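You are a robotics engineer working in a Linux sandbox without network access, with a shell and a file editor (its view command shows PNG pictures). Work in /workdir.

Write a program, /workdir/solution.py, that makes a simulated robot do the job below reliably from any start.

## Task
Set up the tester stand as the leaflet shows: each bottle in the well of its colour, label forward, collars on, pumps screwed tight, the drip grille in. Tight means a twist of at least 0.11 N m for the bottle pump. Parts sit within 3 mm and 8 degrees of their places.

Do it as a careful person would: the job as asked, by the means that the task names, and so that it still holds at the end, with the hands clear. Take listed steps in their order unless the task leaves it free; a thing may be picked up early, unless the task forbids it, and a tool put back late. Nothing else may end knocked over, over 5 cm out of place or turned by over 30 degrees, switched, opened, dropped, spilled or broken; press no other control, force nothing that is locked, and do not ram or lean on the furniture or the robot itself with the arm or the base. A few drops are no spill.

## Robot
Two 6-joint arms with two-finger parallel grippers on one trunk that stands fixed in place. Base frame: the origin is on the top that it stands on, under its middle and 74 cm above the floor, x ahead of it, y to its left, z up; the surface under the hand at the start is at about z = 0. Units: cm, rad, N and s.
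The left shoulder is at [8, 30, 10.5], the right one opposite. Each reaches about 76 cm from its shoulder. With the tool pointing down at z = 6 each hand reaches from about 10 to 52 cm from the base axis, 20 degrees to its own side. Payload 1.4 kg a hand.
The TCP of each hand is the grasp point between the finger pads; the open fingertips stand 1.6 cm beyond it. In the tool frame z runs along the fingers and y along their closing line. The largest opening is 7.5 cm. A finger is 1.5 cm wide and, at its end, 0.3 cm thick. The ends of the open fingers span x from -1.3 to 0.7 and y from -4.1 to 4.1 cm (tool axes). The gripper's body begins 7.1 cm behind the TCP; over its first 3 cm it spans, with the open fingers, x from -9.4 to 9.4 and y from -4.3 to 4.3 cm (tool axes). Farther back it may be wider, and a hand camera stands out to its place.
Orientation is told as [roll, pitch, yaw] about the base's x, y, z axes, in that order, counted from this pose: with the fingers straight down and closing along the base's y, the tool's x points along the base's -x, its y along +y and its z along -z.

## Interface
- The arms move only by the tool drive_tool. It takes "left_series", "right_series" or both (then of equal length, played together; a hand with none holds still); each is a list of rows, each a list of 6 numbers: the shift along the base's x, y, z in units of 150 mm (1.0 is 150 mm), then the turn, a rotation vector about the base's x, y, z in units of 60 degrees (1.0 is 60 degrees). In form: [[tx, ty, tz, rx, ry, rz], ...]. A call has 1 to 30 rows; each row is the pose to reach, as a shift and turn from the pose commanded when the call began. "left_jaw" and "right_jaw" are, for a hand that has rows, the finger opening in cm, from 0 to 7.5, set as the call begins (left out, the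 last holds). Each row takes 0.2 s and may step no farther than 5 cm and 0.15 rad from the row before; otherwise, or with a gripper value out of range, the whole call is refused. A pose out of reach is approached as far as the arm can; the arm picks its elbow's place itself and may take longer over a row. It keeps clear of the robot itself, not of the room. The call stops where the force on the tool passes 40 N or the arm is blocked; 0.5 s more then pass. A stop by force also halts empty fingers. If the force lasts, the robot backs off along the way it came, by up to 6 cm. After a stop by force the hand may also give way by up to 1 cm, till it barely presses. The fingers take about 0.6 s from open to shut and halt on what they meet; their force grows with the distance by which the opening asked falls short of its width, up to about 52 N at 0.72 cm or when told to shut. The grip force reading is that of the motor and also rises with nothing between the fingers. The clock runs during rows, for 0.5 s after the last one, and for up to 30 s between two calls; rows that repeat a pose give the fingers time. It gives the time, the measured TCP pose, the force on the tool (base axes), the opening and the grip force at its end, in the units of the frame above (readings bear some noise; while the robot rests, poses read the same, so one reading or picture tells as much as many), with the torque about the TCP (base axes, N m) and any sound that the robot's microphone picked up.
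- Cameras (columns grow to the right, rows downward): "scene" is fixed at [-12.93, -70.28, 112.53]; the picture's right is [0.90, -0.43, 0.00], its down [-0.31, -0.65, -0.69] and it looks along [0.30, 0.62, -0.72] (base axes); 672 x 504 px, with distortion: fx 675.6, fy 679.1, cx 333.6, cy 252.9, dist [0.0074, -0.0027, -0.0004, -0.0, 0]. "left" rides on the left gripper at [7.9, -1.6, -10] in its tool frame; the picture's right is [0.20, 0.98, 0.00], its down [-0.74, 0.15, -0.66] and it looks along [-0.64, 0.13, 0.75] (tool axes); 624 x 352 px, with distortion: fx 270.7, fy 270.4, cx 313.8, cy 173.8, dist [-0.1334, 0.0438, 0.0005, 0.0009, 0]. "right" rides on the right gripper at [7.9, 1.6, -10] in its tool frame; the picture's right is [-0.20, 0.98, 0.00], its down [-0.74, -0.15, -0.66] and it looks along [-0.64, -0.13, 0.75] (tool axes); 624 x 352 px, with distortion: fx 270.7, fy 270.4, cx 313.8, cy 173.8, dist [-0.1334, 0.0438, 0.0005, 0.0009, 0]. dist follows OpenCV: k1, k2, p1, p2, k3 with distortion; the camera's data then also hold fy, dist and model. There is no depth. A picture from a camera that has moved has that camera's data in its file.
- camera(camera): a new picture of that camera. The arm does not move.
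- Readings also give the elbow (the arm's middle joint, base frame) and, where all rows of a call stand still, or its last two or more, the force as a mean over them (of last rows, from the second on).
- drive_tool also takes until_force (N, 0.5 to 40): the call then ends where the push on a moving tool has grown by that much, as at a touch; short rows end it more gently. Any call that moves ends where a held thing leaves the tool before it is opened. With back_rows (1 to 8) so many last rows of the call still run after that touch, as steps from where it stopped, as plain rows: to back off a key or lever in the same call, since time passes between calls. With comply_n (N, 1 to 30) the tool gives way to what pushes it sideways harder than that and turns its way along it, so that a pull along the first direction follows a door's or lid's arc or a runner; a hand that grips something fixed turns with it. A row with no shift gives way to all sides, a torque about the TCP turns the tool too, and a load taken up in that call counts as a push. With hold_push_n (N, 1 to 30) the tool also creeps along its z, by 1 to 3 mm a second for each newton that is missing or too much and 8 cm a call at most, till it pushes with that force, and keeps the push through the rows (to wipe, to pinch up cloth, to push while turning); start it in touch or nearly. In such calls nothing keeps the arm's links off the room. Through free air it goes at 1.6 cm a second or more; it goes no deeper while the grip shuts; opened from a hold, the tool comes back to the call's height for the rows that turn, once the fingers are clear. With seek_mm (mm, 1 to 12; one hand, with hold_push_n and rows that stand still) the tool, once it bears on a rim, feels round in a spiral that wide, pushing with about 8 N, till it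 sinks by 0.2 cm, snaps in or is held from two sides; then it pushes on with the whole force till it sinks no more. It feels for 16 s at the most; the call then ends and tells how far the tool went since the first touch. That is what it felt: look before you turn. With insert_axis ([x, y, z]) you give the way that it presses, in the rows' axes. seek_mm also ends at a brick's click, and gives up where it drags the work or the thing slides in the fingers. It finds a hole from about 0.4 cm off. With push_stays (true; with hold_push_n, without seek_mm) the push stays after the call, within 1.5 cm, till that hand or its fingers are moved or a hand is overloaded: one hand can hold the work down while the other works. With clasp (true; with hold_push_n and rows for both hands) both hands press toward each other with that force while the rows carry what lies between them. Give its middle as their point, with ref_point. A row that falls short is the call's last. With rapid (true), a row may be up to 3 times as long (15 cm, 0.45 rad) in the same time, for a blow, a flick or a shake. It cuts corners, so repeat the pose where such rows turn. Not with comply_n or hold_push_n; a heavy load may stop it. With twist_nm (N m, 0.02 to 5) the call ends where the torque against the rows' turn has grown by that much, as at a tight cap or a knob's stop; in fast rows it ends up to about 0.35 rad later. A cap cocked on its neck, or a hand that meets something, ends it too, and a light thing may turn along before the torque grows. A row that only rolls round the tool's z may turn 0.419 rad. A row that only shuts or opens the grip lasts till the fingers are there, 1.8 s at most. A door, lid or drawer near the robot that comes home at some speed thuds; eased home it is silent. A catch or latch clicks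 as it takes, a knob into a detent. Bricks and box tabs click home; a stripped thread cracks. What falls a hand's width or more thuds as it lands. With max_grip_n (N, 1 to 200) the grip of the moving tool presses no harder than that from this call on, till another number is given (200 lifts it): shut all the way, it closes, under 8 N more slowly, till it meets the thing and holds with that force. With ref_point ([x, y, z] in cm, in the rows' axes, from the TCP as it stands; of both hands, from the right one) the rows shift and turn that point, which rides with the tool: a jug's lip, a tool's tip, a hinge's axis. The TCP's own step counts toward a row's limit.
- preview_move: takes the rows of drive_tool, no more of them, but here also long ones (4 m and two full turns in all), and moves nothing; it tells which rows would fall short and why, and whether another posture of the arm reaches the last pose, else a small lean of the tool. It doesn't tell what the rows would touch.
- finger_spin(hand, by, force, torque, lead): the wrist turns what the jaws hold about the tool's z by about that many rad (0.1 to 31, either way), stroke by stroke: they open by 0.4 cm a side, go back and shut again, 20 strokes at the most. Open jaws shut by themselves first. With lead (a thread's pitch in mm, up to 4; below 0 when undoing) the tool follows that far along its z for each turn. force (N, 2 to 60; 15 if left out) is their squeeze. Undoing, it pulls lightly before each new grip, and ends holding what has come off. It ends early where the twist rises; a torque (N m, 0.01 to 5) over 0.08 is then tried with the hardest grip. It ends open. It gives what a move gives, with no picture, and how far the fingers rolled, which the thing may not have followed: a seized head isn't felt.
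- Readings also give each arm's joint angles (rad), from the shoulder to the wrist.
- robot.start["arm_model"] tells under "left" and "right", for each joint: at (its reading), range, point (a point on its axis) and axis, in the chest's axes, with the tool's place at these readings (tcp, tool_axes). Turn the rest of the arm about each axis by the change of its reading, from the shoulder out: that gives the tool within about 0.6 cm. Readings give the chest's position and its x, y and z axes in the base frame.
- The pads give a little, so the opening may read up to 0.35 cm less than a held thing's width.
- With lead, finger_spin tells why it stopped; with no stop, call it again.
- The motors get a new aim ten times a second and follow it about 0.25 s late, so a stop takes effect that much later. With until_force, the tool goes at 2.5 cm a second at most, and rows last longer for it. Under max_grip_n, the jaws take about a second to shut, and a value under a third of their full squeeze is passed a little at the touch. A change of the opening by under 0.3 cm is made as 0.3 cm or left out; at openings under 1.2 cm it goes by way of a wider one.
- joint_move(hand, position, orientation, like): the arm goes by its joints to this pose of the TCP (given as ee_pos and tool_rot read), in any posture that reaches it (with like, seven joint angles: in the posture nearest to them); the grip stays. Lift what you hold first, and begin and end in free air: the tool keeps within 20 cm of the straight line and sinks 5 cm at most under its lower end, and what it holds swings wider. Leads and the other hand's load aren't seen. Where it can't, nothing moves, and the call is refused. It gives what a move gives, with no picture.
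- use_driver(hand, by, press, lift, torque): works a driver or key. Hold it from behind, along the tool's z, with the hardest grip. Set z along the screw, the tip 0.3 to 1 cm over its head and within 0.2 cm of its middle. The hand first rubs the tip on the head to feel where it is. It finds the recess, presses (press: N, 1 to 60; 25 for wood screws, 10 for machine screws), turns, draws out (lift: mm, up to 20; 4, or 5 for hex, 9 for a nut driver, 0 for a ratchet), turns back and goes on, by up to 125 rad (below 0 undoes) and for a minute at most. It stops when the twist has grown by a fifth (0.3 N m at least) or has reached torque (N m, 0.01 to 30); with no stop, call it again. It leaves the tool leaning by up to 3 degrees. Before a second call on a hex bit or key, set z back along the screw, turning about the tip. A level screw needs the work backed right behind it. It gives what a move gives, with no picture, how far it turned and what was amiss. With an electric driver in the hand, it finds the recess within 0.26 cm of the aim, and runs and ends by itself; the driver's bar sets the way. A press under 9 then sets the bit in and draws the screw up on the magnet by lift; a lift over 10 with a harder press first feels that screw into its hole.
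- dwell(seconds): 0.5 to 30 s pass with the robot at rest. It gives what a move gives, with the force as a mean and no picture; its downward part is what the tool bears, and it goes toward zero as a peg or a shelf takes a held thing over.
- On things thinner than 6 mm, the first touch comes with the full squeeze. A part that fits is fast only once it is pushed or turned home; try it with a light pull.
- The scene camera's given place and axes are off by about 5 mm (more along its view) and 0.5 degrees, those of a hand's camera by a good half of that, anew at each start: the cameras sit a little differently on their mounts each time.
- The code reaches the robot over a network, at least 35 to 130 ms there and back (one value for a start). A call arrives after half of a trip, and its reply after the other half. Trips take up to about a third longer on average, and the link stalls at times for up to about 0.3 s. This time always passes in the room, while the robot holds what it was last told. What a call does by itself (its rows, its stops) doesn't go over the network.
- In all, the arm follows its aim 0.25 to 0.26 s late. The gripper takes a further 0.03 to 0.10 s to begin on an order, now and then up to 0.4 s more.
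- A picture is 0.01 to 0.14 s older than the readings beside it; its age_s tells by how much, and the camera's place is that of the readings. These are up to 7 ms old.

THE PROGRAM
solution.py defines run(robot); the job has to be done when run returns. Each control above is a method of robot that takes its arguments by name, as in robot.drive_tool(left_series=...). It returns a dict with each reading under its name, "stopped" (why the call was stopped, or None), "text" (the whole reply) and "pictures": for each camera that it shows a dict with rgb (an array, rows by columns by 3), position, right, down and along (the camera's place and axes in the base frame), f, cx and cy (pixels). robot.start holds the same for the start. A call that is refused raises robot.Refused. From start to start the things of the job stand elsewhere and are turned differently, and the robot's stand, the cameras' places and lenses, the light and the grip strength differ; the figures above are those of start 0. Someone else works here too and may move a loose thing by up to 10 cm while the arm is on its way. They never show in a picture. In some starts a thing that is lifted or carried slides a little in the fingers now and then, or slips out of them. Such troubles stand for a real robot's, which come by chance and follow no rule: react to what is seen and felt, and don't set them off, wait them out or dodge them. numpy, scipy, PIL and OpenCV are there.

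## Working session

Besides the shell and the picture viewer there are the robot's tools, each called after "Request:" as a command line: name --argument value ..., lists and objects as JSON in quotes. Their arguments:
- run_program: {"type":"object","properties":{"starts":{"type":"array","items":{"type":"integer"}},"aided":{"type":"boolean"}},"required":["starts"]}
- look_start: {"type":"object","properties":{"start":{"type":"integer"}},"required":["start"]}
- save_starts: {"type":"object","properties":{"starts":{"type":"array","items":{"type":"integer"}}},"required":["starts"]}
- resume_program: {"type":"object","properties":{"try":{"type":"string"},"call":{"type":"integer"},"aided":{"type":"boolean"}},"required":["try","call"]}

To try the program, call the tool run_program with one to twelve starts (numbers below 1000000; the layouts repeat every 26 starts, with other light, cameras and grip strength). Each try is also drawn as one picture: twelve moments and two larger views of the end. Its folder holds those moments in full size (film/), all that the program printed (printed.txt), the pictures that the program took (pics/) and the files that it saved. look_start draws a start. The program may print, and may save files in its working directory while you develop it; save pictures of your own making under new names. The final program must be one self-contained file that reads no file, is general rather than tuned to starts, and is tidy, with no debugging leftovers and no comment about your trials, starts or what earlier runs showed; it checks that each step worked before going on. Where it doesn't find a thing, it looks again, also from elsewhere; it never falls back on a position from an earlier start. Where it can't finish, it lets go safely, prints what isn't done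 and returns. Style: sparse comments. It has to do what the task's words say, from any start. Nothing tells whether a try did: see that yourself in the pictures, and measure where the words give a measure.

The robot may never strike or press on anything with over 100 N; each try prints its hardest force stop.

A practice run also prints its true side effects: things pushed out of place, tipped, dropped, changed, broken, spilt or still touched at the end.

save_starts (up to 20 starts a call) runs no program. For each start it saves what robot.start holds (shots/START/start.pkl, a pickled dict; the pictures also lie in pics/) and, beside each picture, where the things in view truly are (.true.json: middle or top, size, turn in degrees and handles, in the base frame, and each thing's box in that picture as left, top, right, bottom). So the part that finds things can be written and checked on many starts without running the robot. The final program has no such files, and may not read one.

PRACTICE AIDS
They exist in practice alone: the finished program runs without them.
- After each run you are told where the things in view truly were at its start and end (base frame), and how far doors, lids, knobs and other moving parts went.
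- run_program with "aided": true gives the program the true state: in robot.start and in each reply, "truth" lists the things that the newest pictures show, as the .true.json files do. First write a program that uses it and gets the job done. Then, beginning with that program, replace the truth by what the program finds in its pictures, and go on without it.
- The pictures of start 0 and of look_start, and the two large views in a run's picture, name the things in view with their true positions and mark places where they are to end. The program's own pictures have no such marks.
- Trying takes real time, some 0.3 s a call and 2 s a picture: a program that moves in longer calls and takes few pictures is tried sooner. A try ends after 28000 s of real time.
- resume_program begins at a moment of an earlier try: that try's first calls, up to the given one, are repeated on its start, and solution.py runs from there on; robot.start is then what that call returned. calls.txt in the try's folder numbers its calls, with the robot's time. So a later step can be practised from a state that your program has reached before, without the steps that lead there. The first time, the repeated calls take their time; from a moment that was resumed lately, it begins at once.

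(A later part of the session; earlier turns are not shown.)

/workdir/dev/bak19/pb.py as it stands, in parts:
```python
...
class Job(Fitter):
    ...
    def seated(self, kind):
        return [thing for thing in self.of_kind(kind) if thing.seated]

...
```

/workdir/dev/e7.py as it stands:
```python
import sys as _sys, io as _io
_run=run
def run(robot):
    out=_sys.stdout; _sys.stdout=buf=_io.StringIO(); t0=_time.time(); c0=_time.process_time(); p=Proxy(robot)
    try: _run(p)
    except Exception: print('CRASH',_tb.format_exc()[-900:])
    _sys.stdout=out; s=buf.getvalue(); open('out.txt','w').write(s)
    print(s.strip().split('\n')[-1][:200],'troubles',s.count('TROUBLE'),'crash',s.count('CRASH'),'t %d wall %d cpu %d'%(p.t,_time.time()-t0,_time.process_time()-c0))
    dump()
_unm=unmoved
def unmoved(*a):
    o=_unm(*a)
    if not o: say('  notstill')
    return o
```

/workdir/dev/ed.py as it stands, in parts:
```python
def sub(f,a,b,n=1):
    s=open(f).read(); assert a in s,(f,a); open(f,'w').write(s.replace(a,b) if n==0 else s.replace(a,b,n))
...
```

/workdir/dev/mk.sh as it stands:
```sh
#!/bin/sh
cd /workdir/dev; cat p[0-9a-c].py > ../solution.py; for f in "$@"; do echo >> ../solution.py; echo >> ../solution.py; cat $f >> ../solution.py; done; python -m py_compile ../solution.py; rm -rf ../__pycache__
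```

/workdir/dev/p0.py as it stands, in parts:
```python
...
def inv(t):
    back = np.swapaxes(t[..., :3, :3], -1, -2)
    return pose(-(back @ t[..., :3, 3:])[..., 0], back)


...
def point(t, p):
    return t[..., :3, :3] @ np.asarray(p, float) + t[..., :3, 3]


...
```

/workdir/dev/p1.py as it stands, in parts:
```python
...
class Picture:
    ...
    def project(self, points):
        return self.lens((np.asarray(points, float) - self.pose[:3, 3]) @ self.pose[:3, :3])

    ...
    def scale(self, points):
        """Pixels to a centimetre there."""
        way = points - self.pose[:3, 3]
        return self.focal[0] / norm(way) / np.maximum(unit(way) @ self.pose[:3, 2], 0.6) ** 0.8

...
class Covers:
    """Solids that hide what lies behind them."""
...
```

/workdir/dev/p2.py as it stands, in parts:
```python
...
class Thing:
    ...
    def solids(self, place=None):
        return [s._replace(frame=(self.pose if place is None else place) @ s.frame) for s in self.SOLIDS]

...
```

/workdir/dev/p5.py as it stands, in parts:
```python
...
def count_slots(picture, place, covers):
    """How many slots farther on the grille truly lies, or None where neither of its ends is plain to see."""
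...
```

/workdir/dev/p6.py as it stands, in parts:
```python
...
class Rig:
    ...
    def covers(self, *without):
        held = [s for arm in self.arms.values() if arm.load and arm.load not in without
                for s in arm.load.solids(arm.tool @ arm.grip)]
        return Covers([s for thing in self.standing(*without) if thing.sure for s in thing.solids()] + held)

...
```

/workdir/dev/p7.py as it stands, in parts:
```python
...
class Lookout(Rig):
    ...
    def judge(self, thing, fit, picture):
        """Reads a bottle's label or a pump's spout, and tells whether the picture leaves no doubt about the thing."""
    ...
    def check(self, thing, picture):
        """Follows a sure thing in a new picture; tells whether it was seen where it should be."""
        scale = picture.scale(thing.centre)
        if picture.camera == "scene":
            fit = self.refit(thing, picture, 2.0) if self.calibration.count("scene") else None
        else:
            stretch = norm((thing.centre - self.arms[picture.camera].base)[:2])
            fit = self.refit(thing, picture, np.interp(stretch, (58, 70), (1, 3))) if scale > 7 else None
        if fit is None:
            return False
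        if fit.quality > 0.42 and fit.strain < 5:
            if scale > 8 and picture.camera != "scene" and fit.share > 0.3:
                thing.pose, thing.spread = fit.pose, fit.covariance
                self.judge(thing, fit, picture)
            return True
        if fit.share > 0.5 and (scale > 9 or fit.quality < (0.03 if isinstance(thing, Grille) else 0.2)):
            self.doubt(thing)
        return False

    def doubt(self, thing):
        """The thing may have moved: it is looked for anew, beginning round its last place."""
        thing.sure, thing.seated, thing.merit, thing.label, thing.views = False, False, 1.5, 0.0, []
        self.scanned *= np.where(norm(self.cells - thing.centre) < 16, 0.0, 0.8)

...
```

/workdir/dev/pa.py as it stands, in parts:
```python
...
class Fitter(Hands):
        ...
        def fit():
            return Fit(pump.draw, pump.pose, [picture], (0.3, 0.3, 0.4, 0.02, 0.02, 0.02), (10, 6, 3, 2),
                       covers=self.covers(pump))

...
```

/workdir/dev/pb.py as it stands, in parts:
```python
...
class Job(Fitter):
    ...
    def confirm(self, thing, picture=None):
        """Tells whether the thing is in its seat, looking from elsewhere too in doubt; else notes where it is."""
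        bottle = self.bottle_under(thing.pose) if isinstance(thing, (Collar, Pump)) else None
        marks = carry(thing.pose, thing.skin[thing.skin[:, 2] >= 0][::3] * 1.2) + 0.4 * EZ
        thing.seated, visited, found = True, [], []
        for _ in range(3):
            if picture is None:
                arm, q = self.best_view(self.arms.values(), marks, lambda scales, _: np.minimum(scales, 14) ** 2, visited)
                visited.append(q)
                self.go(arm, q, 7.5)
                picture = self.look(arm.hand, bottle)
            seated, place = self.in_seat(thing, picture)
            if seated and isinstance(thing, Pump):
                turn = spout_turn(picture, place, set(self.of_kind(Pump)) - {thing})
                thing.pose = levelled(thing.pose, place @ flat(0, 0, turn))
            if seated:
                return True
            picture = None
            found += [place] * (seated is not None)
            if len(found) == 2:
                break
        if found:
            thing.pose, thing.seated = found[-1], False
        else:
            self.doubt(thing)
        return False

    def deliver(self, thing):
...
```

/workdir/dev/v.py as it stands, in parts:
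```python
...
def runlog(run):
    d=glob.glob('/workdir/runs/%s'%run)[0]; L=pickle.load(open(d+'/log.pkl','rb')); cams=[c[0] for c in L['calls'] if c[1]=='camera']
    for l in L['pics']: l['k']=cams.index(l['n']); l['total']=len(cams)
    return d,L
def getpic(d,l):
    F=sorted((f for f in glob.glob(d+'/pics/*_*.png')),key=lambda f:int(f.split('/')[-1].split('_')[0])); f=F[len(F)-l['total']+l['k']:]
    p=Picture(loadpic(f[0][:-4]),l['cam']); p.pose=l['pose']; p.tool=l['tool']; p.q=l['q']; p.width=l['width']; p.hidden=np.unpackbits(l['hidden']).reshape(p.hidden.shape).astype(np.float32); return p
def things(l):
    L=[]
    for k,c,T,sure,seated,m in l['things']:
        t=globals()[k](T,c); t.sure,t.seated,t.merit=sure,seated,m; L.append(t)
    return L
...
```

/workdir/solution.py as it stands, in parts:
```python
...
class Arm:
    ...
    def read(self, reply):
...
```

View /tmp/b.png

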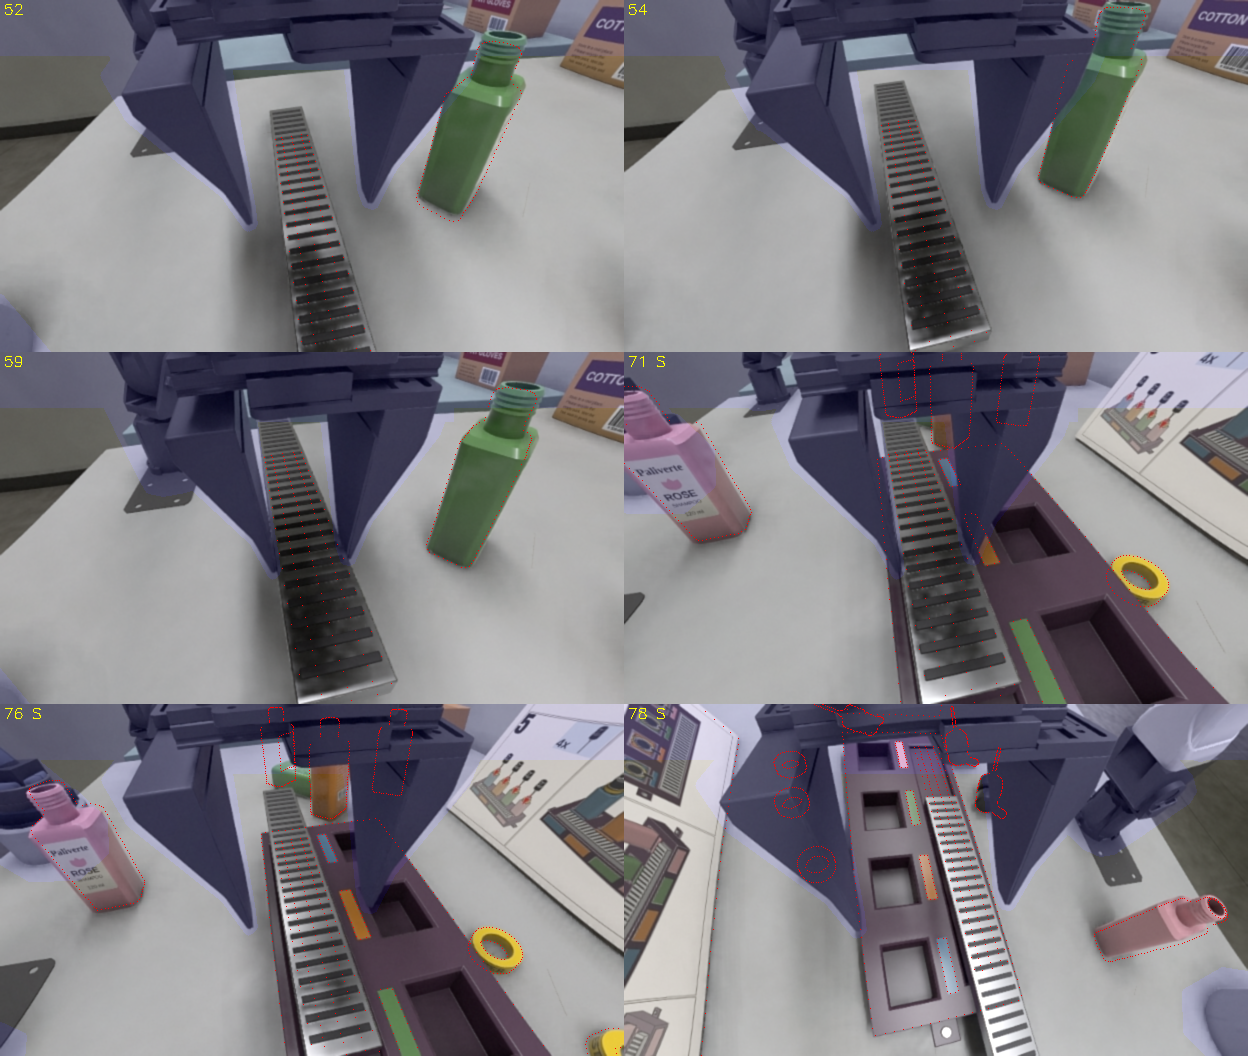

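View /tmp/a.png

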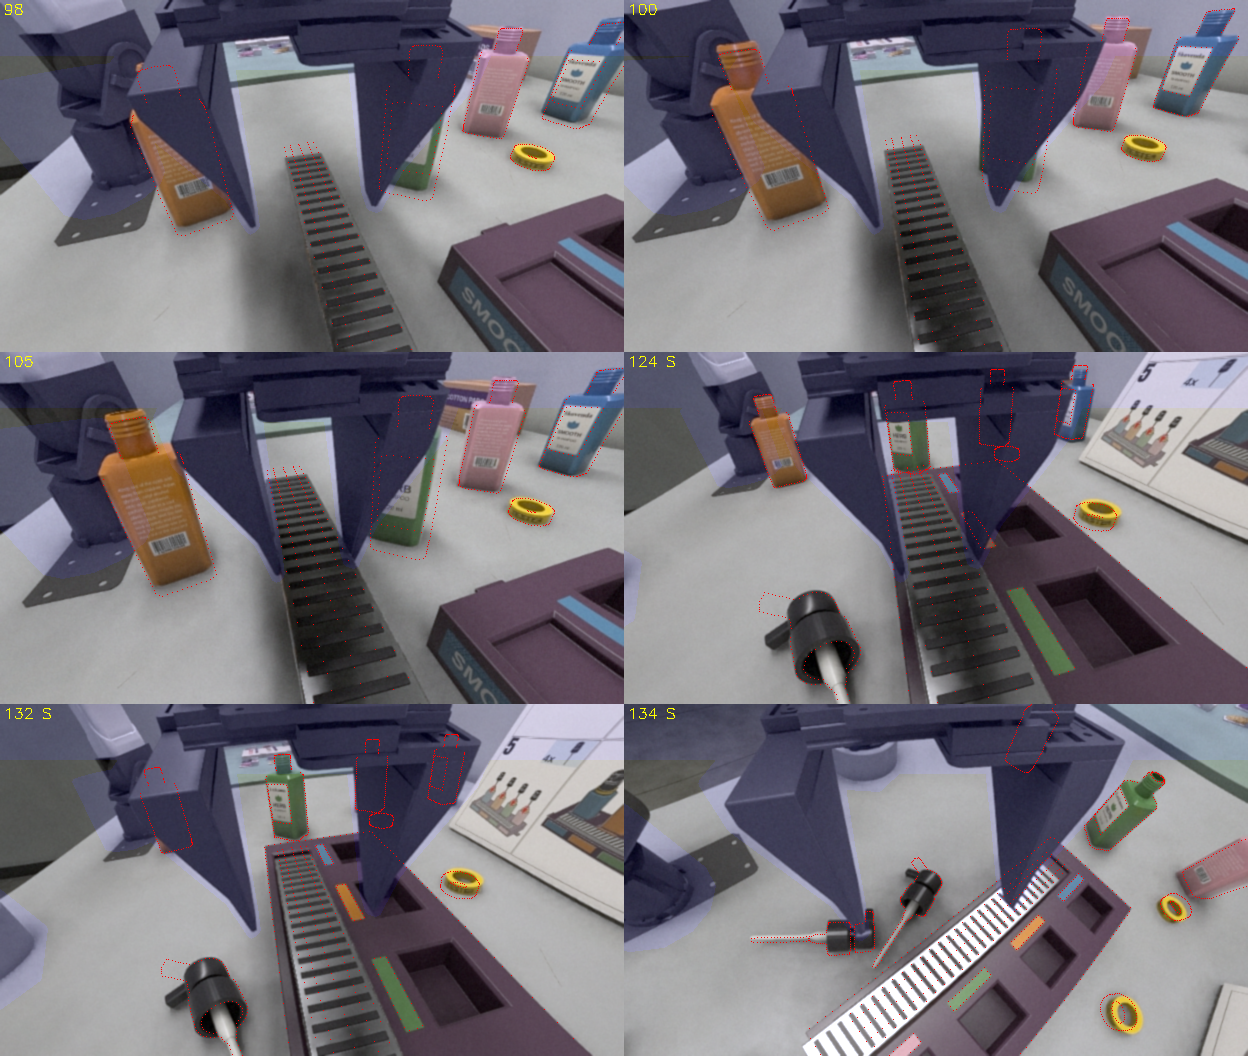

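```bash
cd /workdir/dev; sed -n 150,182p p7.py; cat > /tmp/z6.py <<'EOF'
from v import *
import collections
part=int(sys.argv[1]); C=collections.Counter()
for d in sorted(glob.glob('/workdir/runs/049_*')+glob.glob('/workdir/runs/050_*')+glob.glob('/workdir/runs/045_*'))[part::2]:
    d,L=runlog(d.split('/')[-1])
    for l in L['pics']:
        if l['cam']=='scene' or not l['truth'] or 'things' not in l or l['n']>270: continue
        T=things(l); G=[t for t in T if isinstance(t,Grille) and t.sure and not t.seated]
        g=[t for t in l['truth'] if 'grille' in t['name']]
        if not G or not g: continue
        G=G[0]; p=getpic(d,l)
        if p.scale(G.centre)<8 or p.project(G.centre)[0]<-200: continue
        off=point(inv(G.pose),np.array(g[0]['centre']))
        if abs(off[1])>1.5: continue
        cov=Covers([s for t in T if t is not G and t.sure for s in t.solids()])
        k=count_slots(p,G.pose,cov); held=l['cam'] in l['grip']
        tr=round(off[0]); kind=('held' if held else 'loose','moved' if abs(off[0])>0.9 else 'still','none' if k is None else 'zero' if k==0 else 'right' if abs(k-off[0])<1 else 'wrong')
        C[kind]+=1
        if kind[2]=='wrong' or (kind[1]=='moved' and kind[2]=='zero'): print(d[-13:],l['n'],kind,k,off.round(1))
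print(sorted(C.items()))
EOF
(PYTHONPATH=.:$PYTHONPATH timeout 550 python /tmp/z6.py 0 & PYTHONPATH=.:$PYTHONPATH timeout 550 python /tmp/z6.py 1; wait) | cut -c1-600
```

```text
    def doubt(self, thing):
        """The thing may have moved: it is looked for anew, beginning round its last place."""
        thing.sure, thing.seated, thing.merit, thing.label, thing.views = False, False, 1.5, 0.0, []
        self.scanned *= np.where(norm(self.cells - thing.centre) < 16, 0.0, 0.8)

    def notice(self, picture):
        """Brings all that is known up to date with a picture; gives the things that it confirms."""
        confirmed = [t for t in self.standing(self.stand, *self.fixtures)
                     if t.sure and not t.seated and self.check(t, picture)]
        for kind, colour in self.missing():
            self.discover(picture, kind, colour)
        certain = [t for t in self.loose() if t.sure]
        self.things = [t for t in self.things if t.sure or self.gaps(t, t.pose[None], certain)[0] > -1]
        eye = picture.pose[:3, 3]
        seen = picture.shows(picture.project(self.cells)) & ~self.covers().block(eye, self.cells)
        sharpness = np.minimum(picture.scale(self.cells) * np.sqrt(np.abs(unit(eye - self.cells)[:, 2])) / 7, 1)
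        self.scanned = np.maximum(self.scanned, seen * sharpness * (0.6 if picture.camera == "scene" else 1))
        xs, ys, uv = from_above(picture, 1.0, 0.0)
        hidden = self.covers().block(eye, grid(xs, ys, [0])).reshape(uv.shape[:2]) | ~picture.shows(uv)
        self.bare = np.maximum(self.bare, sample(picture.mask("table"), uv) * ~hidden, dtype=np.float32)
        if picture.camera != "scene":
            self.follow_fixtures(picture)
        return confirmed

    def follow_fixtures(self, picture):
        """The leaflet stands loose; the rack is bolted down, but seems a little off where the arm is."""
        leaflet, rack = self.fixtures[:2]
        if picture.scale(leaflet.centre) > 5:
            fit = fit_thing(leaflet, picture, [leaflet.pose], leaflet.spread + JITTER * 0.2,
                            1.8 + leaflet.spread[0, 0] / 2, self.covers(leaflet))
            if fit.quality > 0.45 and fit.support > 15:
                leaflet.pose, leaflet.spread = flat(*fit.pose[:2, 3], yaw_of(fit.pose)), fit.covariance + JITTER * 0.5
        rack.pose = self.stand.pose @ Rack.BESIDE_STAND
045_start3019 90 ('loose', 'moved', 'zero') 0 [ 2.7 -0.1  0.1]
045_start3019 96 ('held', 'moved', 'wrong') 5 [ 2.5 -0.  -0.2]
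045_start3028 55 ('loose', 'moved', 'zero') 0 [-2.  -0.5  0.9]
045_start3028 57 ('loose', 'moved', 'zero') 0 [-0.9 -0.5  0.9]
[(('held', 'moved', 'none'), 8), (('held', 'moved', 'right'), 7), (('held', 'moved', 'wrong'), 1), (('held', 'still', 'none'), 36), (('held', 'still', 'right'), 4), (('held', 'still', 'zero'), 63), (('loose', 'moved', 'none'), 1), (('loose', 'moved', 'right'), 6), (('loose', 'moved', 'zero'), 3), (('loose', 'still', 'none'), 26), (('loose', 'still', 'zero'), 72)]
049_start3044 69 ('held', 'still', 'wrong') 3 [-0.4 -0.5  0.3]
[(('held', 'moved', 'none'), 34), (('held', 'moved', 'right'), 8), (('held', 'still', 'none'), 62), (('held', 'still', 'wrong'), 1), (('held', 'still', 'zero'), 51), (('loose', 'moved', 'none'), 17), (('loose', 'moved', 'right'), 5), (('loose', 'still', 'none'), 41), (('loose', 'still', 'zero'), 83)]
```

```bash
cd /workdir/dev; cat > /tmp/e.py <<'EOF'
from ed import *
sub('p7.py','''        if fit.quality > 0.42 and fit.strain < 5:
            if scale > 8 and picture.camera != "scene" and fit.share > 0.3:
                thing.pose, thing.spread = fit.pose, fit.covariance
                self.judge(thing, fit, picture)
            return True
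''','''        if fit.quality > 0.42 and fit.strain < 5:
            if scale > 8 and picture.camera != "scene" and fit.share > 0.3:
                thing.pose, thing.spread = fit.pose, fit.covariance
                self.judge(thing, fit, picture)
                if isinstance(thing, Grille) and count_slots(picture, thing.pose, self.covers(thing)):
                    self.doubt(thing)
            return thing.sure
''')
sub('pb.py','''            thing.pose, thing.seated = found[-1], False
        else:
            self.doubt(thing)
''','''            thing.pose, thing.seated = found[-1], False
        # a grille's slots match just as well where it lies a few of them off
        if not found or isinstance(thing, Grille):
            self.doubt(thing)
''')
EOF
PYTHONPATH=.:$PYTHONPATH python /tmp/e.py; grep -n "\.check(" p?.py; cat > t6.py <<'EOF'
_undone=Job.undone
Job.undone=lambda s:{} if s.seated(Grille) else _undone(s)
Job.finish=lambda s:None
Job.review=lambda s:None
EOF
./mk.sh dv.py t6.py e7.py; timeout 500 python smoke.py 39 22 | tail -1
```

```text
p7.py:160:                     if t.sure and not t.seated and self.check(t, picture)]
[ 43.607 -16.566   0.   ] -46.932988172651186 [63.964  5.624  0.406] [('blue bottle', np.False_), ('pink bottle', np.False_), ('collar', np.False_), ('collar', np.False_), ('collar', np.False_), ('pump', False), ('grille', np.False_)]enough
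```

Request:
run_program --starts '[3059,3061,3019,3028,3055,3057,3044,3054]' --aided true

```text
start 3059: the program ran to its end; ended at 163 s after 88 calls; force stops 0; side effects: none; picture: runs/051_start3059/film.png
truly, at the start (base frame, cm): blue tester bottle middle [47.5, 3.2, 5.7], turned 152.0 degrees; tester collar middle [43.6, -26.8, 0.5], turned -59.0 degrees; orange tester bottle middle [36.9, -2.3, 5.7], turned -136.0 degrees; tester collar middle [46.1, -35.2, 0.5], turned 109.0 degrees; green tester bottle middle [31.3, 10.3, 5.7], turned 39.0 degrees; tester collar middle [46.5, -41.2, 0.5], turned 18.0 degrees; pink tester bottle middle [12.5, -13.7, 5.7], turned 4.0 degrees; tester collar middle [6.9, -62.6, 0.5], turned 143.0 degrees; drip grille middle [21.0, 4.9, 0.7], turned -87.0 degrees; bottle pump middle [20.6, -37.0, 1.5], turned 142.0 degrees; bottle pump middle [23.5, -46.3, 1.5], turned 162.0 degrees; bottle pump middle [39.9, -51.2, 1.5], turned -133.0 degrees; bottle pump middle [20.9, -62.4, 1.5], turned -43.0 degrees; leaflet middle [62.8, -25.8, 13.3], turned -90.0 degrees; sealed cotton pads carton middle [68.0, 27.0, 4.5], turned -89.0 degrees; sealed tint gloves carton middle [68.0, 55.0, 4.5], turned -82.0 degrees
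truly, at the end (base frame, cm): blue tester bottle middle [47.5, 3.2, 5.7], turned 152.0 degrees; tester collar middle [43.6, -26.8, 0.5], turned -59.0 degrees; orange tester bottle middle [36.9, -2.3, 5.7], turned -136.0 degrees; tester collar middle [46.1, -35.2, 0.5], turned 109.0 degrees; green tester bottle middle [31.3, 10.3, 5.7], turned 39.0 degrees; tester collar middle [46.5, -41.2, 0.5], turned 18.0 degrees; pink tester bottle middle [12.5, -13.7, 5.7], turned 4.0 degrees; tester collar middle [6.9, -62.6, 0.5], turned 143.0 degrees; drip grille middle [30.2, -27.0, 3.3], turned -90.0 degrees; bottle pump middle [20.6, -37.0, 1.5], turned 142.0 degrees; bottle pump middle [23.5, -46.3, 1.5], turned 162.0 degrees; bottle pump middle [39.9, -51.2, 1.5], turned -133.0 degrees; bottle pump middle [20.9, -62.4, 1.5], turned -43.0 degrees; leaflet middle [62.8, -25.8, 13.3], turned -90.0 degrees; small mirror middle [45.5, 67.8, 4.7], turned -110.0 degrees; grooved post middle [47.0, 78.0, 5.2], turned -98.0 degrees
The tester stand is set up. troubles 1 crash 0 t 162 wall 187 cpu 36

start 3061: the program ran to its end; ended at 196 s after 95 calls; force stops 0; side effects: none; picture: runs/051_start3061/film.png
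truly, at the start (base frame, cm): blue tester bottle middle [60.7, 24.9, 5.7], turned -84.0 degrees; tester collar middle [45.2, 17.6, 0.5], turned 62.0 degrees; orange tester bottle middle [14.2, 21.0, 5.7], turned -169.0 degrees; tester collar middle [46.6, 0.3, 0.5], turned 73.0 degrees; tester collar middle [42.0, -28.8, 0.5], turned -134.0 degrees; pink tester bottle middle [46.0, 25.0, 5.7], turned 141.0 degrees; drip grille middle [21.7, 20.4, 0.7], turned 86.0 degrees; bottle pump middle [23.7, -11.2, 1.5], turned -169.0 degrees; bottle pump middle [19.9, -18.6, 1.5], turned 135.0 degrees; bottle pump middle [16.2, -36.5, 1.5], turned 72.0 degrees; bottle pump middle [46.4, -30.5, 1.5], turned 1.0 degrees; leaflet middle [64.5, -7.0, 13.3], turned -88.0 degrees; sealed cotton pads carton middle [68.0, 47.0, 4.5], turned -89.0 degrees
truly, at the end (base frame, cm): blue tester bottle middle [60.7, 24.9, 5.7], turned -84.0 degrees; tester collar middle [45.2, 17.6, 0.5], turned 62.0 degrees; orange tester bottle middle [14.2, 21.0, 5.7], turned -169.0 degrees; tester collar middle [46.6, 0.3, 0.5], turned 73.0 degrees; green tester bottle middle [31.5, 19.6, 5.7], turned -44.0 degrees; pink tester bottle middle [46.0, 25.0, 5.7], turned 141.0 degrees; tester collar middle [18.5, -41.6, 0.5], turned -145.0 degrees; drip grille middle [30.2, -7.0, 3.3], turned 90.0 degrees; bottle pump middle [23.7, -11.2, 1.5], turned -169.0 degrees; bottle pump middle [19.9, -18.6, 1.5], turned 135.0 degrees; bottle pump middle [16.2, -36.5, 1.5], turned 72.0 degrees; bottle pump middle [46.4, -30.5, 1.5], turned 1.0 degrees; leaflet middle [64.5, -7.0, 13.3], turned -88.0 degrees
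The tester stand is set up. troubles 0 crash 0 t 195 wall 204 cpu 38

start 3019: the program ran to its end; ended at 216 s after 101 calls; force stops 0; side effects: none; picture: runs/051_start3019/film.png
truly, at the start (base frame, cm): blue tester bottle middle [12.8, 16.7, 5.7], turned -115.0 degrees; tester collar middle [9.2, 9.6, 0.5], turned -22.0 degrees; orange tester bottle middle [32.2, 12.6, 5.7], turned 130.0 degrees; tester collar middle [50.8, -4.5, 0.5], turned 164.0 degrees; green tester bottle middle [8.4, -4.2, 5.7], turned -100.0 degrees; tester collar middle [54.7, -15.8, 0.5], turned 23.0 degrees; pink tester bottle middle [24.2, 23.5, 5.7], turned 126.0 degrees; tester collar middle [35.6, -24.3, 0.5], turned 151.0 degrees; drip grille middle [-13.0, 18.4, 0.7], turned -31.0 degrees; bottle pump middle [33.4, -35.4, 1.5], turned -131.0 degrees; bottle pump middle [42.0, 9.5, 1.3], turned 27.0 degrees; bottle pump middle [35.5, -26.3, 2.6], turned -122.0 degrees; bottle pump middle [40.9, 7.3, 1.9], turned -172.0 degrees; leaflet middle [49.7, 19.0, 13.3], turned -49.0 degrees; sealed cotton pads carton middle [14.8, 60.1, 4.5], turned -44.0 degrees
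truly, at the end (base frame, cm): blue tester bottle middle [12.8, 16.7, 5.7], turned -115.0 degrees; tester collar middle [9.2, 9.6, 0.5], turned -22.0 degrees; orange tester bottle middle [32.2, 12.6, 5.7], turned 130.0 degrees; tester collar middle [50.8, -4.5, 0.5], turned 164.0 degrees; green tester bottle middle [8.4, -4.2, 5.7], turned -100.0 degrees; tester collar middle [54.7, -15.8, 0.5], turned 23.0 degrees; pink tester bottle middle [24.2, 23.5, 5.7], turned 126.0 degrees; tester collar middle [35.6, -24.3, 0.5], turned 151.0 degrees; drip grille middle [26.4, -4.8, 3.3], turned -45.0 degrees; bottle pump middle [33.4, -35.4, 1.5], turned -131.0 degrees; bottle pump middle [42.0, 9.5, 1.3], turned 27.0 degrees; bottle pump middle [35.5, -26.3, 2.6], turned -122.0 degrees; bottle pump middle [40.9, 7.3, 1.9], turned -172.0 degrees; leaflet middle [49.7, 19.0, 13.3], turned -49.0 degrees
The tester stand is set up. troubles 0 crash 0 t 216 wall 232 cpu 43

start 3028: the program ran to its end; ended at 209 s after 115 calls; force stops 0; side effects: none; picture: runs/051_start3028/film.png
truly, at the start (base frame, cm): blue tester bottle middle [26.3, 9.1, 5.7], turned 9.0 degrees; tester collar middle [46.7, -5.6, 0.5], turned -132.0 degrees; orange tester bottle middle [34.1, 16.1, 5.7], turned -2.0 degrees; tester collar middle [15.5, 8.5, 0.5], turned 62.0 degrees; green tester bottle middle [43.9, 13.7, 5.7], turned -153.0 degrees; tester collar middle [12.8, -52.6, 0.5], turned -56.0 degrees; pink tester bottle middle [14.5, 0.1, 5.7], turned 177.0 degrees; drip grille middle [28.8, 36.7, 0.7], turned 64.0 degrees; bottle pump middle [46.9, -28.5, 1.5], turned 163.0 degrees; bottle pump middle [37.5, -32.5, 1.9], turned 101.0 degrees; bottle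 pump middle [23.0, -27.1, 1.5], turned 153.0 degrees; bottle pump middle [44.6, -36.3, 1.6], turned -138.0 degrees; leaflet middle [65.9, -22.5, 13.3], turned -89.0 degrees; sealed cotton pads carton middle [68.0, 42.0, 4.5], turned -89.0 degrees
truly, at the end (base frame, cm): blue tester bottle middle [26.3, 9.1, 5.7], turned 9.0 degrees; tester collar middle [46.7, -5.6, 0.5], turned -132.0 degrees; orange tester bottle middle [34.1, 16.1, 5.7], turned -2.0 degrees; tester collar middle [15.5, 8.5, 0.5], turned 62.0 degrees; tester collar middle [12.8, -52.6, 0.5], turned -56.0 degrees; tester collar middle [12.8, -23.3, 0.5], turned 149.0 degrees; drip grille middle [30.1, -11.9, 3.3], turned -90.0 degrees; bottle pump middle [46.9, -28.5, 1.5], turned 163.0 degrees; bottle pump middle [37.5, -32.5, 1.9], turned 101.0 degrees; bottle pump middle [23.0, -27.1, 1.5], turned 153.0 degrees; bottle pump middle [44.6, -36.3, 1.6], turned -138.0 degrees; leaflet middle [65.9, -22.5, 13.3], turned -89.0 degrees
The tester stand is set up. troubles 2 crash 0 t 209 wall 221 cpu 38

start 3055: the program ran to its end; ended at 193 s after 90 calls; force stops 0; side effects: none; picture: runs/051_start3055/film.png
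truly, at the start (base frame, cm): blue tester bottle middle [15.1, 18.5, 5.7], turned -103.0 degrees; tester collar middle [12.4, 8.6, 0.5], turned 168.0 degrees; orange tester bottle middle [27.2, -5.0, 5.7], turned 94.0 degrees; tester collar middle [41.2, 7.1, 0.5], turned -138.0 degrees; green tester bottle middle [20.9, -0.3, 5.7], turned 174.0 degrees; tester collar middle [46.4, -5.1, 0.5], turned -24.0 degrees; pink tester bottle middle [34.8, 17.0, 5.7], turned -167.0 degrees; tester collar middle [32.4, -34.7, 0.5], turned 123.0 degrees; drip grille middle [15.3, -23.6, 0.7], turned 133.0 degrees; bottle pump middle [37.7, -39.4, 1.5], turned 65.0 degrees; bottle pump middle [54.4, 1.1, 2.2], turned -139.0 degrees; bottle pump middle [75.0, -49.7, 1.5], turned -96.0 degrees; bottle pump middle [46.9, -30.7, 1.5], turned 25.0 degrees; sealed cotton pads carton middle [29.0, 46.0, 4.5], turned -44.0 degrees; leaflet middle [64.0, 5.3, 13.3], turned -49.0 degrees
truly, at the end (base frame, cm): blue tester bottle middle [15.1, 18.5, 5.7], turned -103.0 degrees; tester collar middle [12.4, 8.6, 0.5], turned 168.0 degrees; orange tester bottle middle [27.2, -5.0, 5.7], turned 94.0 degrees; tester collar middle [41.2, 7.1, 0.5], turned -138.0 degrees; green tester bottle middle [20.9, -0.3, 5.7], turned 174.0 degrees; tester collar middle [46.4, -5.1, 0.5], turned -24.0 degrees; pink tester bottle middle [34.8, 17.0, 5.7], turned -167.0 degrees; tester collar middle [32.4, -34.7, 0.5], turned 123.0 degrees; drip grille middle [40.4, -18.9, 3.3], turned -45.0 degrees; bottle pump middle [37.7, -39.4, 1.5], turned 65.0 degrees; bottle pump middle [54.4, 1.1, 2.2], turned -139.0 degrees; bottle pump middle [75.0, -49.7, 1.5], turned -96.0 degrees; bottle pump middle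 [46.9, -30.7, 1.5], turned 25.0 degrees; sealed tint gloves carton middle [9.2, 65.8, 4.5], turned -37.0 degrees; sealed cotton pads carton middle [29.0, 46.0, 4.5], turned -44.0 degrees; grooved post middle [-21.9, 67.2, 5.2], turned -53.0 degrees
The tester stand is set up. troubles 0 crash 0 t 192 wall 204 cpu 37

start 3057: the program ran to its end; ended at 223 s after 154 calls; force stops 0; side effects: none; picture: runs/051_start3057/film.png
truly, at the start (base frame, cm): blue tester bottle middle [55.1, 0.2, 5.7], turned -8.0 degrees; tester collar middle [28.3, 3.0, 0.5], turned 94.0 degrees; orange tester bottle middle [36.2, 8.6, 5.7], turned -50.0 degrees; tester collar middle [45.6, -36.6, 0.5], turned -95.0 degrees; green tester bottle middle [44.7, 21.1, 5.7], turned 137.0 degrees; tester collar middle [47.2, -16.7, 0.5], turned -84.0 degrees; pink tester bottle middle [13.0, 4.5, 5.7], turned -72.0 degrees; tester collar middle [10.2, -3.3, 0.5], turned 156.0 degrees; drip grille middle [20.5, 12.9, 0.7], turned -84.0 degrees; bottle pump middle [17.3, -27.4, 1.5], turned -28.0 degrees; bottle pump middle [46.1, -23.8, 1.5], turned -32.0 degrees; leaflet middle [62.6, -26.8, 13.3], turned -86.0 degrees; sealed cotton pads carton middle [68.0, 37.0, 4.5], turned -89.0 degrees
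truly, at the end (base frame, cm): blue tester bottle middle [55.1, 0.2, 5.7], turned -8.0 degrees; tester collar middle [28.3, 3.0, 0.5], turned 94.0 degrees; orange tester bottle middle [36.2, 8.6, 5.7], turned -50.0 degrees; tester collar middle [45.6, -36.6, 0.5], turned -95.0 degrees; green tester bottle middle [44.7, 21.1, 5.7], turned 137.0 degrees; tester collar middle [47.2, -16.7, 0.5], turned -84.0 degrees; pink tester bottle middle [13.0, 4.5, 5.7], turned -72.0 degrees; tester collar middle [10.2, -3.3, 0.5], turned 156.0 degrees; drip grille middle [30.2, -17.0, 3.3], turned -90.0 degrees; bottle pump middle [17.3, -27.4, 1.5], turned -28.0 degrees; bottle pump middle [13.1, -40.4, 1.5], turned 5.0 degrees; bottle pump middle [46.1, -23.8, 1.5], turned -32.0 degrees; leaflet middle [62.6, -26.8, 13.3], turned -86.0 degrees
The tester stand is set up. troubles 0 crash 0 t 223 wall 244 cpu 34

start 3044: the program ran to its end; ended at 209 s after 98 calls; force stops 0; side effects: none; picture: runs/051_start3044/film.png
truly, at the start (base frame, cm): blue tester bottle middle [54.1, 6.3, 5.7], turned -66.0 degrees; tester collar middle [46.3, -28.8, 0.5], turned -115.0 degrees; orange tester bottle middle [25.7, -2.9, 5.7], turned -154.0 degrees; tester collar middle [39.9, -4.0, 0.5], turned 51.0 degrees; green tester bottle middle [19.7, 19.9, 5.7], turned -43.0 degrees; tester collar middle [46.1, -37.3, 0.5], turned 111.0 degrees; pink tester bottle middle [46.5, 12.7, 5.7], turned 84.0 degrees; tester collar middle [18.5, -26.6, 0.5], turned 46.0 degrees; drip grille middle [20.9, 8.0, 0.7], turned -5.0 degrees; bottle pump middle [14.9, -45.2, 1.5], turned -5.0 degrees; bottle pump middle [45.0, -56.4, 1.5], turned 108.0 degrees; bottle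 pump middle [36.4, -68.5, 1.5], turned 87.0 degrees; bottle pump middle [28.2, -45.1, 1.5], turned -112.0 degrees; leaflet middle [66.0, -32.1, 13.3], turned -90.0 degrees; sealed cotton pads carton middle [68.0, 27.0, 4.5], turned -89.0 degrees; sealed tint gloves carton middle [68.0, 55.0, 4.5], turned -82.0 degrees
truly, at the end (base frame, cm): blue tester bottle middle [54.1, 6.3, 5.7], turned -66.0 degrees; tester collar middle [46.3, -28.8, 0.5], turned -115.0 degrees; orange tester bottle middle [25.7, -2.9, 5.7], turned -154.0 degrees; tester collar middle [39.9, -4.0, 0.5], turned 51.0 degrees; green tester bottle middle [19.7, 19.9, 5.7], turned -43.0 degrees; tester collar middle [46.1, -37.3, 0.5], turned 111.0 degrees; pink tester bottle middle [46.5, 12.7, 5.7], turned 84.0 degrees; tester collar middle [18.5, -26.6, 0.5], turned 46.0 degrees; drip grille middle [30.2, -27.0, 3.3], turned -90.0 degrees; bottle pump middle [14.9, -45.2, 1.5], turned -5.0 degrees; bottle pump middle [45.0, -56.4, 1.5], turned 108.0 degrees; bottle pump middle [36.4, -68.5, 1.5], turned 87.0 degrees; bottle pump middle [28.2, -45.1, 1.5], turned -112.0 degrees; small mirror middle [45.5, 67.8, 4.7], turned -110.0 degrees; leaflet middle [66.0, -32.1, 13.3], turned -90.0 degrees; grooved post middle [47.0, 78.0, 5.2], turned -98.0 degrees
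The tester stand is set up. troubles 0 crash 0 t 208 wall 211 cpu 34

start 3054: the program ran to its end; ended at 304 s after 197 calls; force stops 0; side effects: none; picture: runs/051_start3054/film.png
truly, at the start (base frame, cm): blue tester bottle middle [26.3, 9.1, 5.7], turned 9.0 degrees; tester collar middle [46.7, -5.6, 0.5], turned -132.0 degrees; orange tester bottle middle [34.1, 16.1, 5.7], turned -2.0 degrees; tester collar middle [15.5, 8.5, 0.5], turned 62.0 degrees; green tester bottle middle [43.9, 13.7, 5.7], turned -153.0 degrees; tester collar middle [12.8, -52.6, 0.5], turned -56.0 degrees; pink tester bottle middle [14.5, 0.1, 5.7], turned 177.0 degrees; tester collar middle [12.8, -23.3, 0.5], turned 149.0 degrees; drip grille middle [28.8, 36.7, 0.7], turned 64.0 degrees; bottle pump middle [46.9, -28.5, 1.5], turned 163.0 degrees; bottle pump middle [37.5, -32.5, 1.9], turned 101.0 degrees; bottle pump middle [23.0, -27.1, 1.5], turned 153.0 degrees; bottle pump middle [44.6, -36.3, 1.6], turned -138.0 degrees; leaflet middle [65.9, -22.5, 13.3], turned -89.0 degrees; sealed cotton pads carton middle [68.0, 42.0, 4.5], turned -89.0 degrees
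truly, at the end (base frame, cm): blue tester bottle middle [26.3, 9.1, 5.7], turned 9.0 degrees; tester collar middle [46.7, -5.6, 0.5], turned -132.0 degrees; orange tester bottle middle [34.1, 16.1, 5.7], turned -2.0 degrees; tester collar middle [15.5, 8.5, 0.5], turned 62.0 degrees; green tester bottle middle [43.9, 13.7, 5.7], turned -153.0 degrees; tester collar middle [12.8, -52.6, 0.5], turned -56.0 degrees; pink tester bottle middle [14.5, 0.1, 5.7], turned 177.0 degrees; tester collar middle [12.8, -23.3, 0.5], turned 149.0 degrees; drip grille middle [30.1, -12.0, 3.3], turned -90.0 degrees; bottle pump middle [46.9, -28.5, 1.5], turned 163.0 degrees; bottle pump middle [37.5, -32.5, 1.9], turned 101.0 degrees; bottle pump middle [23.0, -27.1, 1.5], turned 153.0 degrees; bottle pump middle [44.6, -36.3, 1.6], turned -138.0 degrees; leaflet middle [65.9, -22.5, 13.3], turned -89.0 degrees
The tester stand is set up. troubles 1 crash 0 t 303 wall 305 cpu 45
```

```bash
cd /workdir/dev; mkdir -p bak46; cp p?.py bak46/; ./mk.sh; awk 'length>124' ../solution.py; python -m pyflakes ../solution.py 2>&1 | head; grep -n "#" ../solution.py | cut -c1-150; grep -n "print(\|open(\|truth\|pickle" ../solution.py; sed -n 1,25p ../solution.py; python - <<'EOF'
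import ast,re
s=open('/workdir/solution.py').read(); t=ast.parse(s)
names=[n.name for n in ast.walk(t) if isinstance(n,(ast.FunctionDef,ast.ClassDef))]
names+=[n.id for n in ast.walk(t) if isinstance(n,ast.Name) and isinstance(n.ctx,ast.Store)]
names+=[n.attr for n in ast.walk(t) if isinstance(n,ast.Attribute) and isinstance(n.ctx,ast.Store)]
print([n for n in sorted(set(names)) if len(re.findall(r'\b%s\b'%n,s))<2])
EOF
```

```text
python3.13: No module named pyflakes
24:# ---------------------------------------------------------------- geometry
119:# ---------------------------------------------------------------- kinematics
188:# ---------------------------------------------------------------- pictures
190:# hue and its spread in degrees, least saturation, least brightness
346:# ---------------------------------------------------------------- fitting shapes to pictures
516:# ---------------------------------------------------------------- the things
545:# the heights over the seat at which a part meets an opening and at which it is surely in, and the play that it has there
548:# a stretch of a thing, along a frame's z, that the fingers can close on from any side
837:    # the turn from where the thread takes till it is tight, and from where an undone pump rests till it takes again
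917:# ---------------------------------------------------------------- the robot's shape
921:# along a finger: z, its far and near edges in x, its thickness, and the number of balls across it
974:# ---------------------------------------------------------------- calibration
1102:# ---------------------------------------------------------------- keeping clear
1107:# the robot's own guard holds a hand off these balls, going by the readings
1237:# ---------------------------------------------------------------- driving an arm
1383:# ---------------------------------------------------------------- spotting things in a picture
1631:    # at a glancing angle the bare back may shine as white as the label
1652:# ---------------------------------------------------------------- the robot in its room
1904:# ---------------------------------------------------------------- keeping track of the things
2236:# ---------------------------------------------------------------- planning moves
2238:# grip is the tool's pose in the thing's frame, target the thing's pose in the stand's frame
2241:# things are put down only well within the table's edges: this part of it, in the stand's frame
2486:# ---------------------------------------------------------------- taking things and putting them in place
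2488:# where an opening is tried for, in units of its play: along the camera's view, and across it
2720:# ---------------------------------------------------------------- screwing the pumps down
2724:# the grip in N, the rad a row, and the twist in N m that ends the stroke
2838:                # a thread that has only just taken doesn't let go
2876:# ---------------------------------------------------------------- the job
2981:        # a grille's slots match just as well where it lies a few of them off
3083:                print(trouble)
3126:        print(f"Not done: {count} {what}")
3128:        print("The tester stand is set up.")
"""Sets up the tester stand: grille, bottles, collars and pumps, in the leaflet's order.

Lengths are in cm, angles in rad; a pose is a 4 x 4 matrix in the base frame.
"""
import contextlib
import itertools
import math
from collections import namedtuple
from functools import cached_property

import cv2
import numpy as np
from scipy import ndimage
from scipy.sparse.csgraph import dijkstra
from scipy.spatial.distance import cdist
from scipy.spatial.transform import Rotation

PI = math.pi
DEG = PI / 180
EX, EY, EZ = np.eye(3)
HANDS = ("left", "right")


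# ---------------------------------------------------------------- geometry

['__str__']
```

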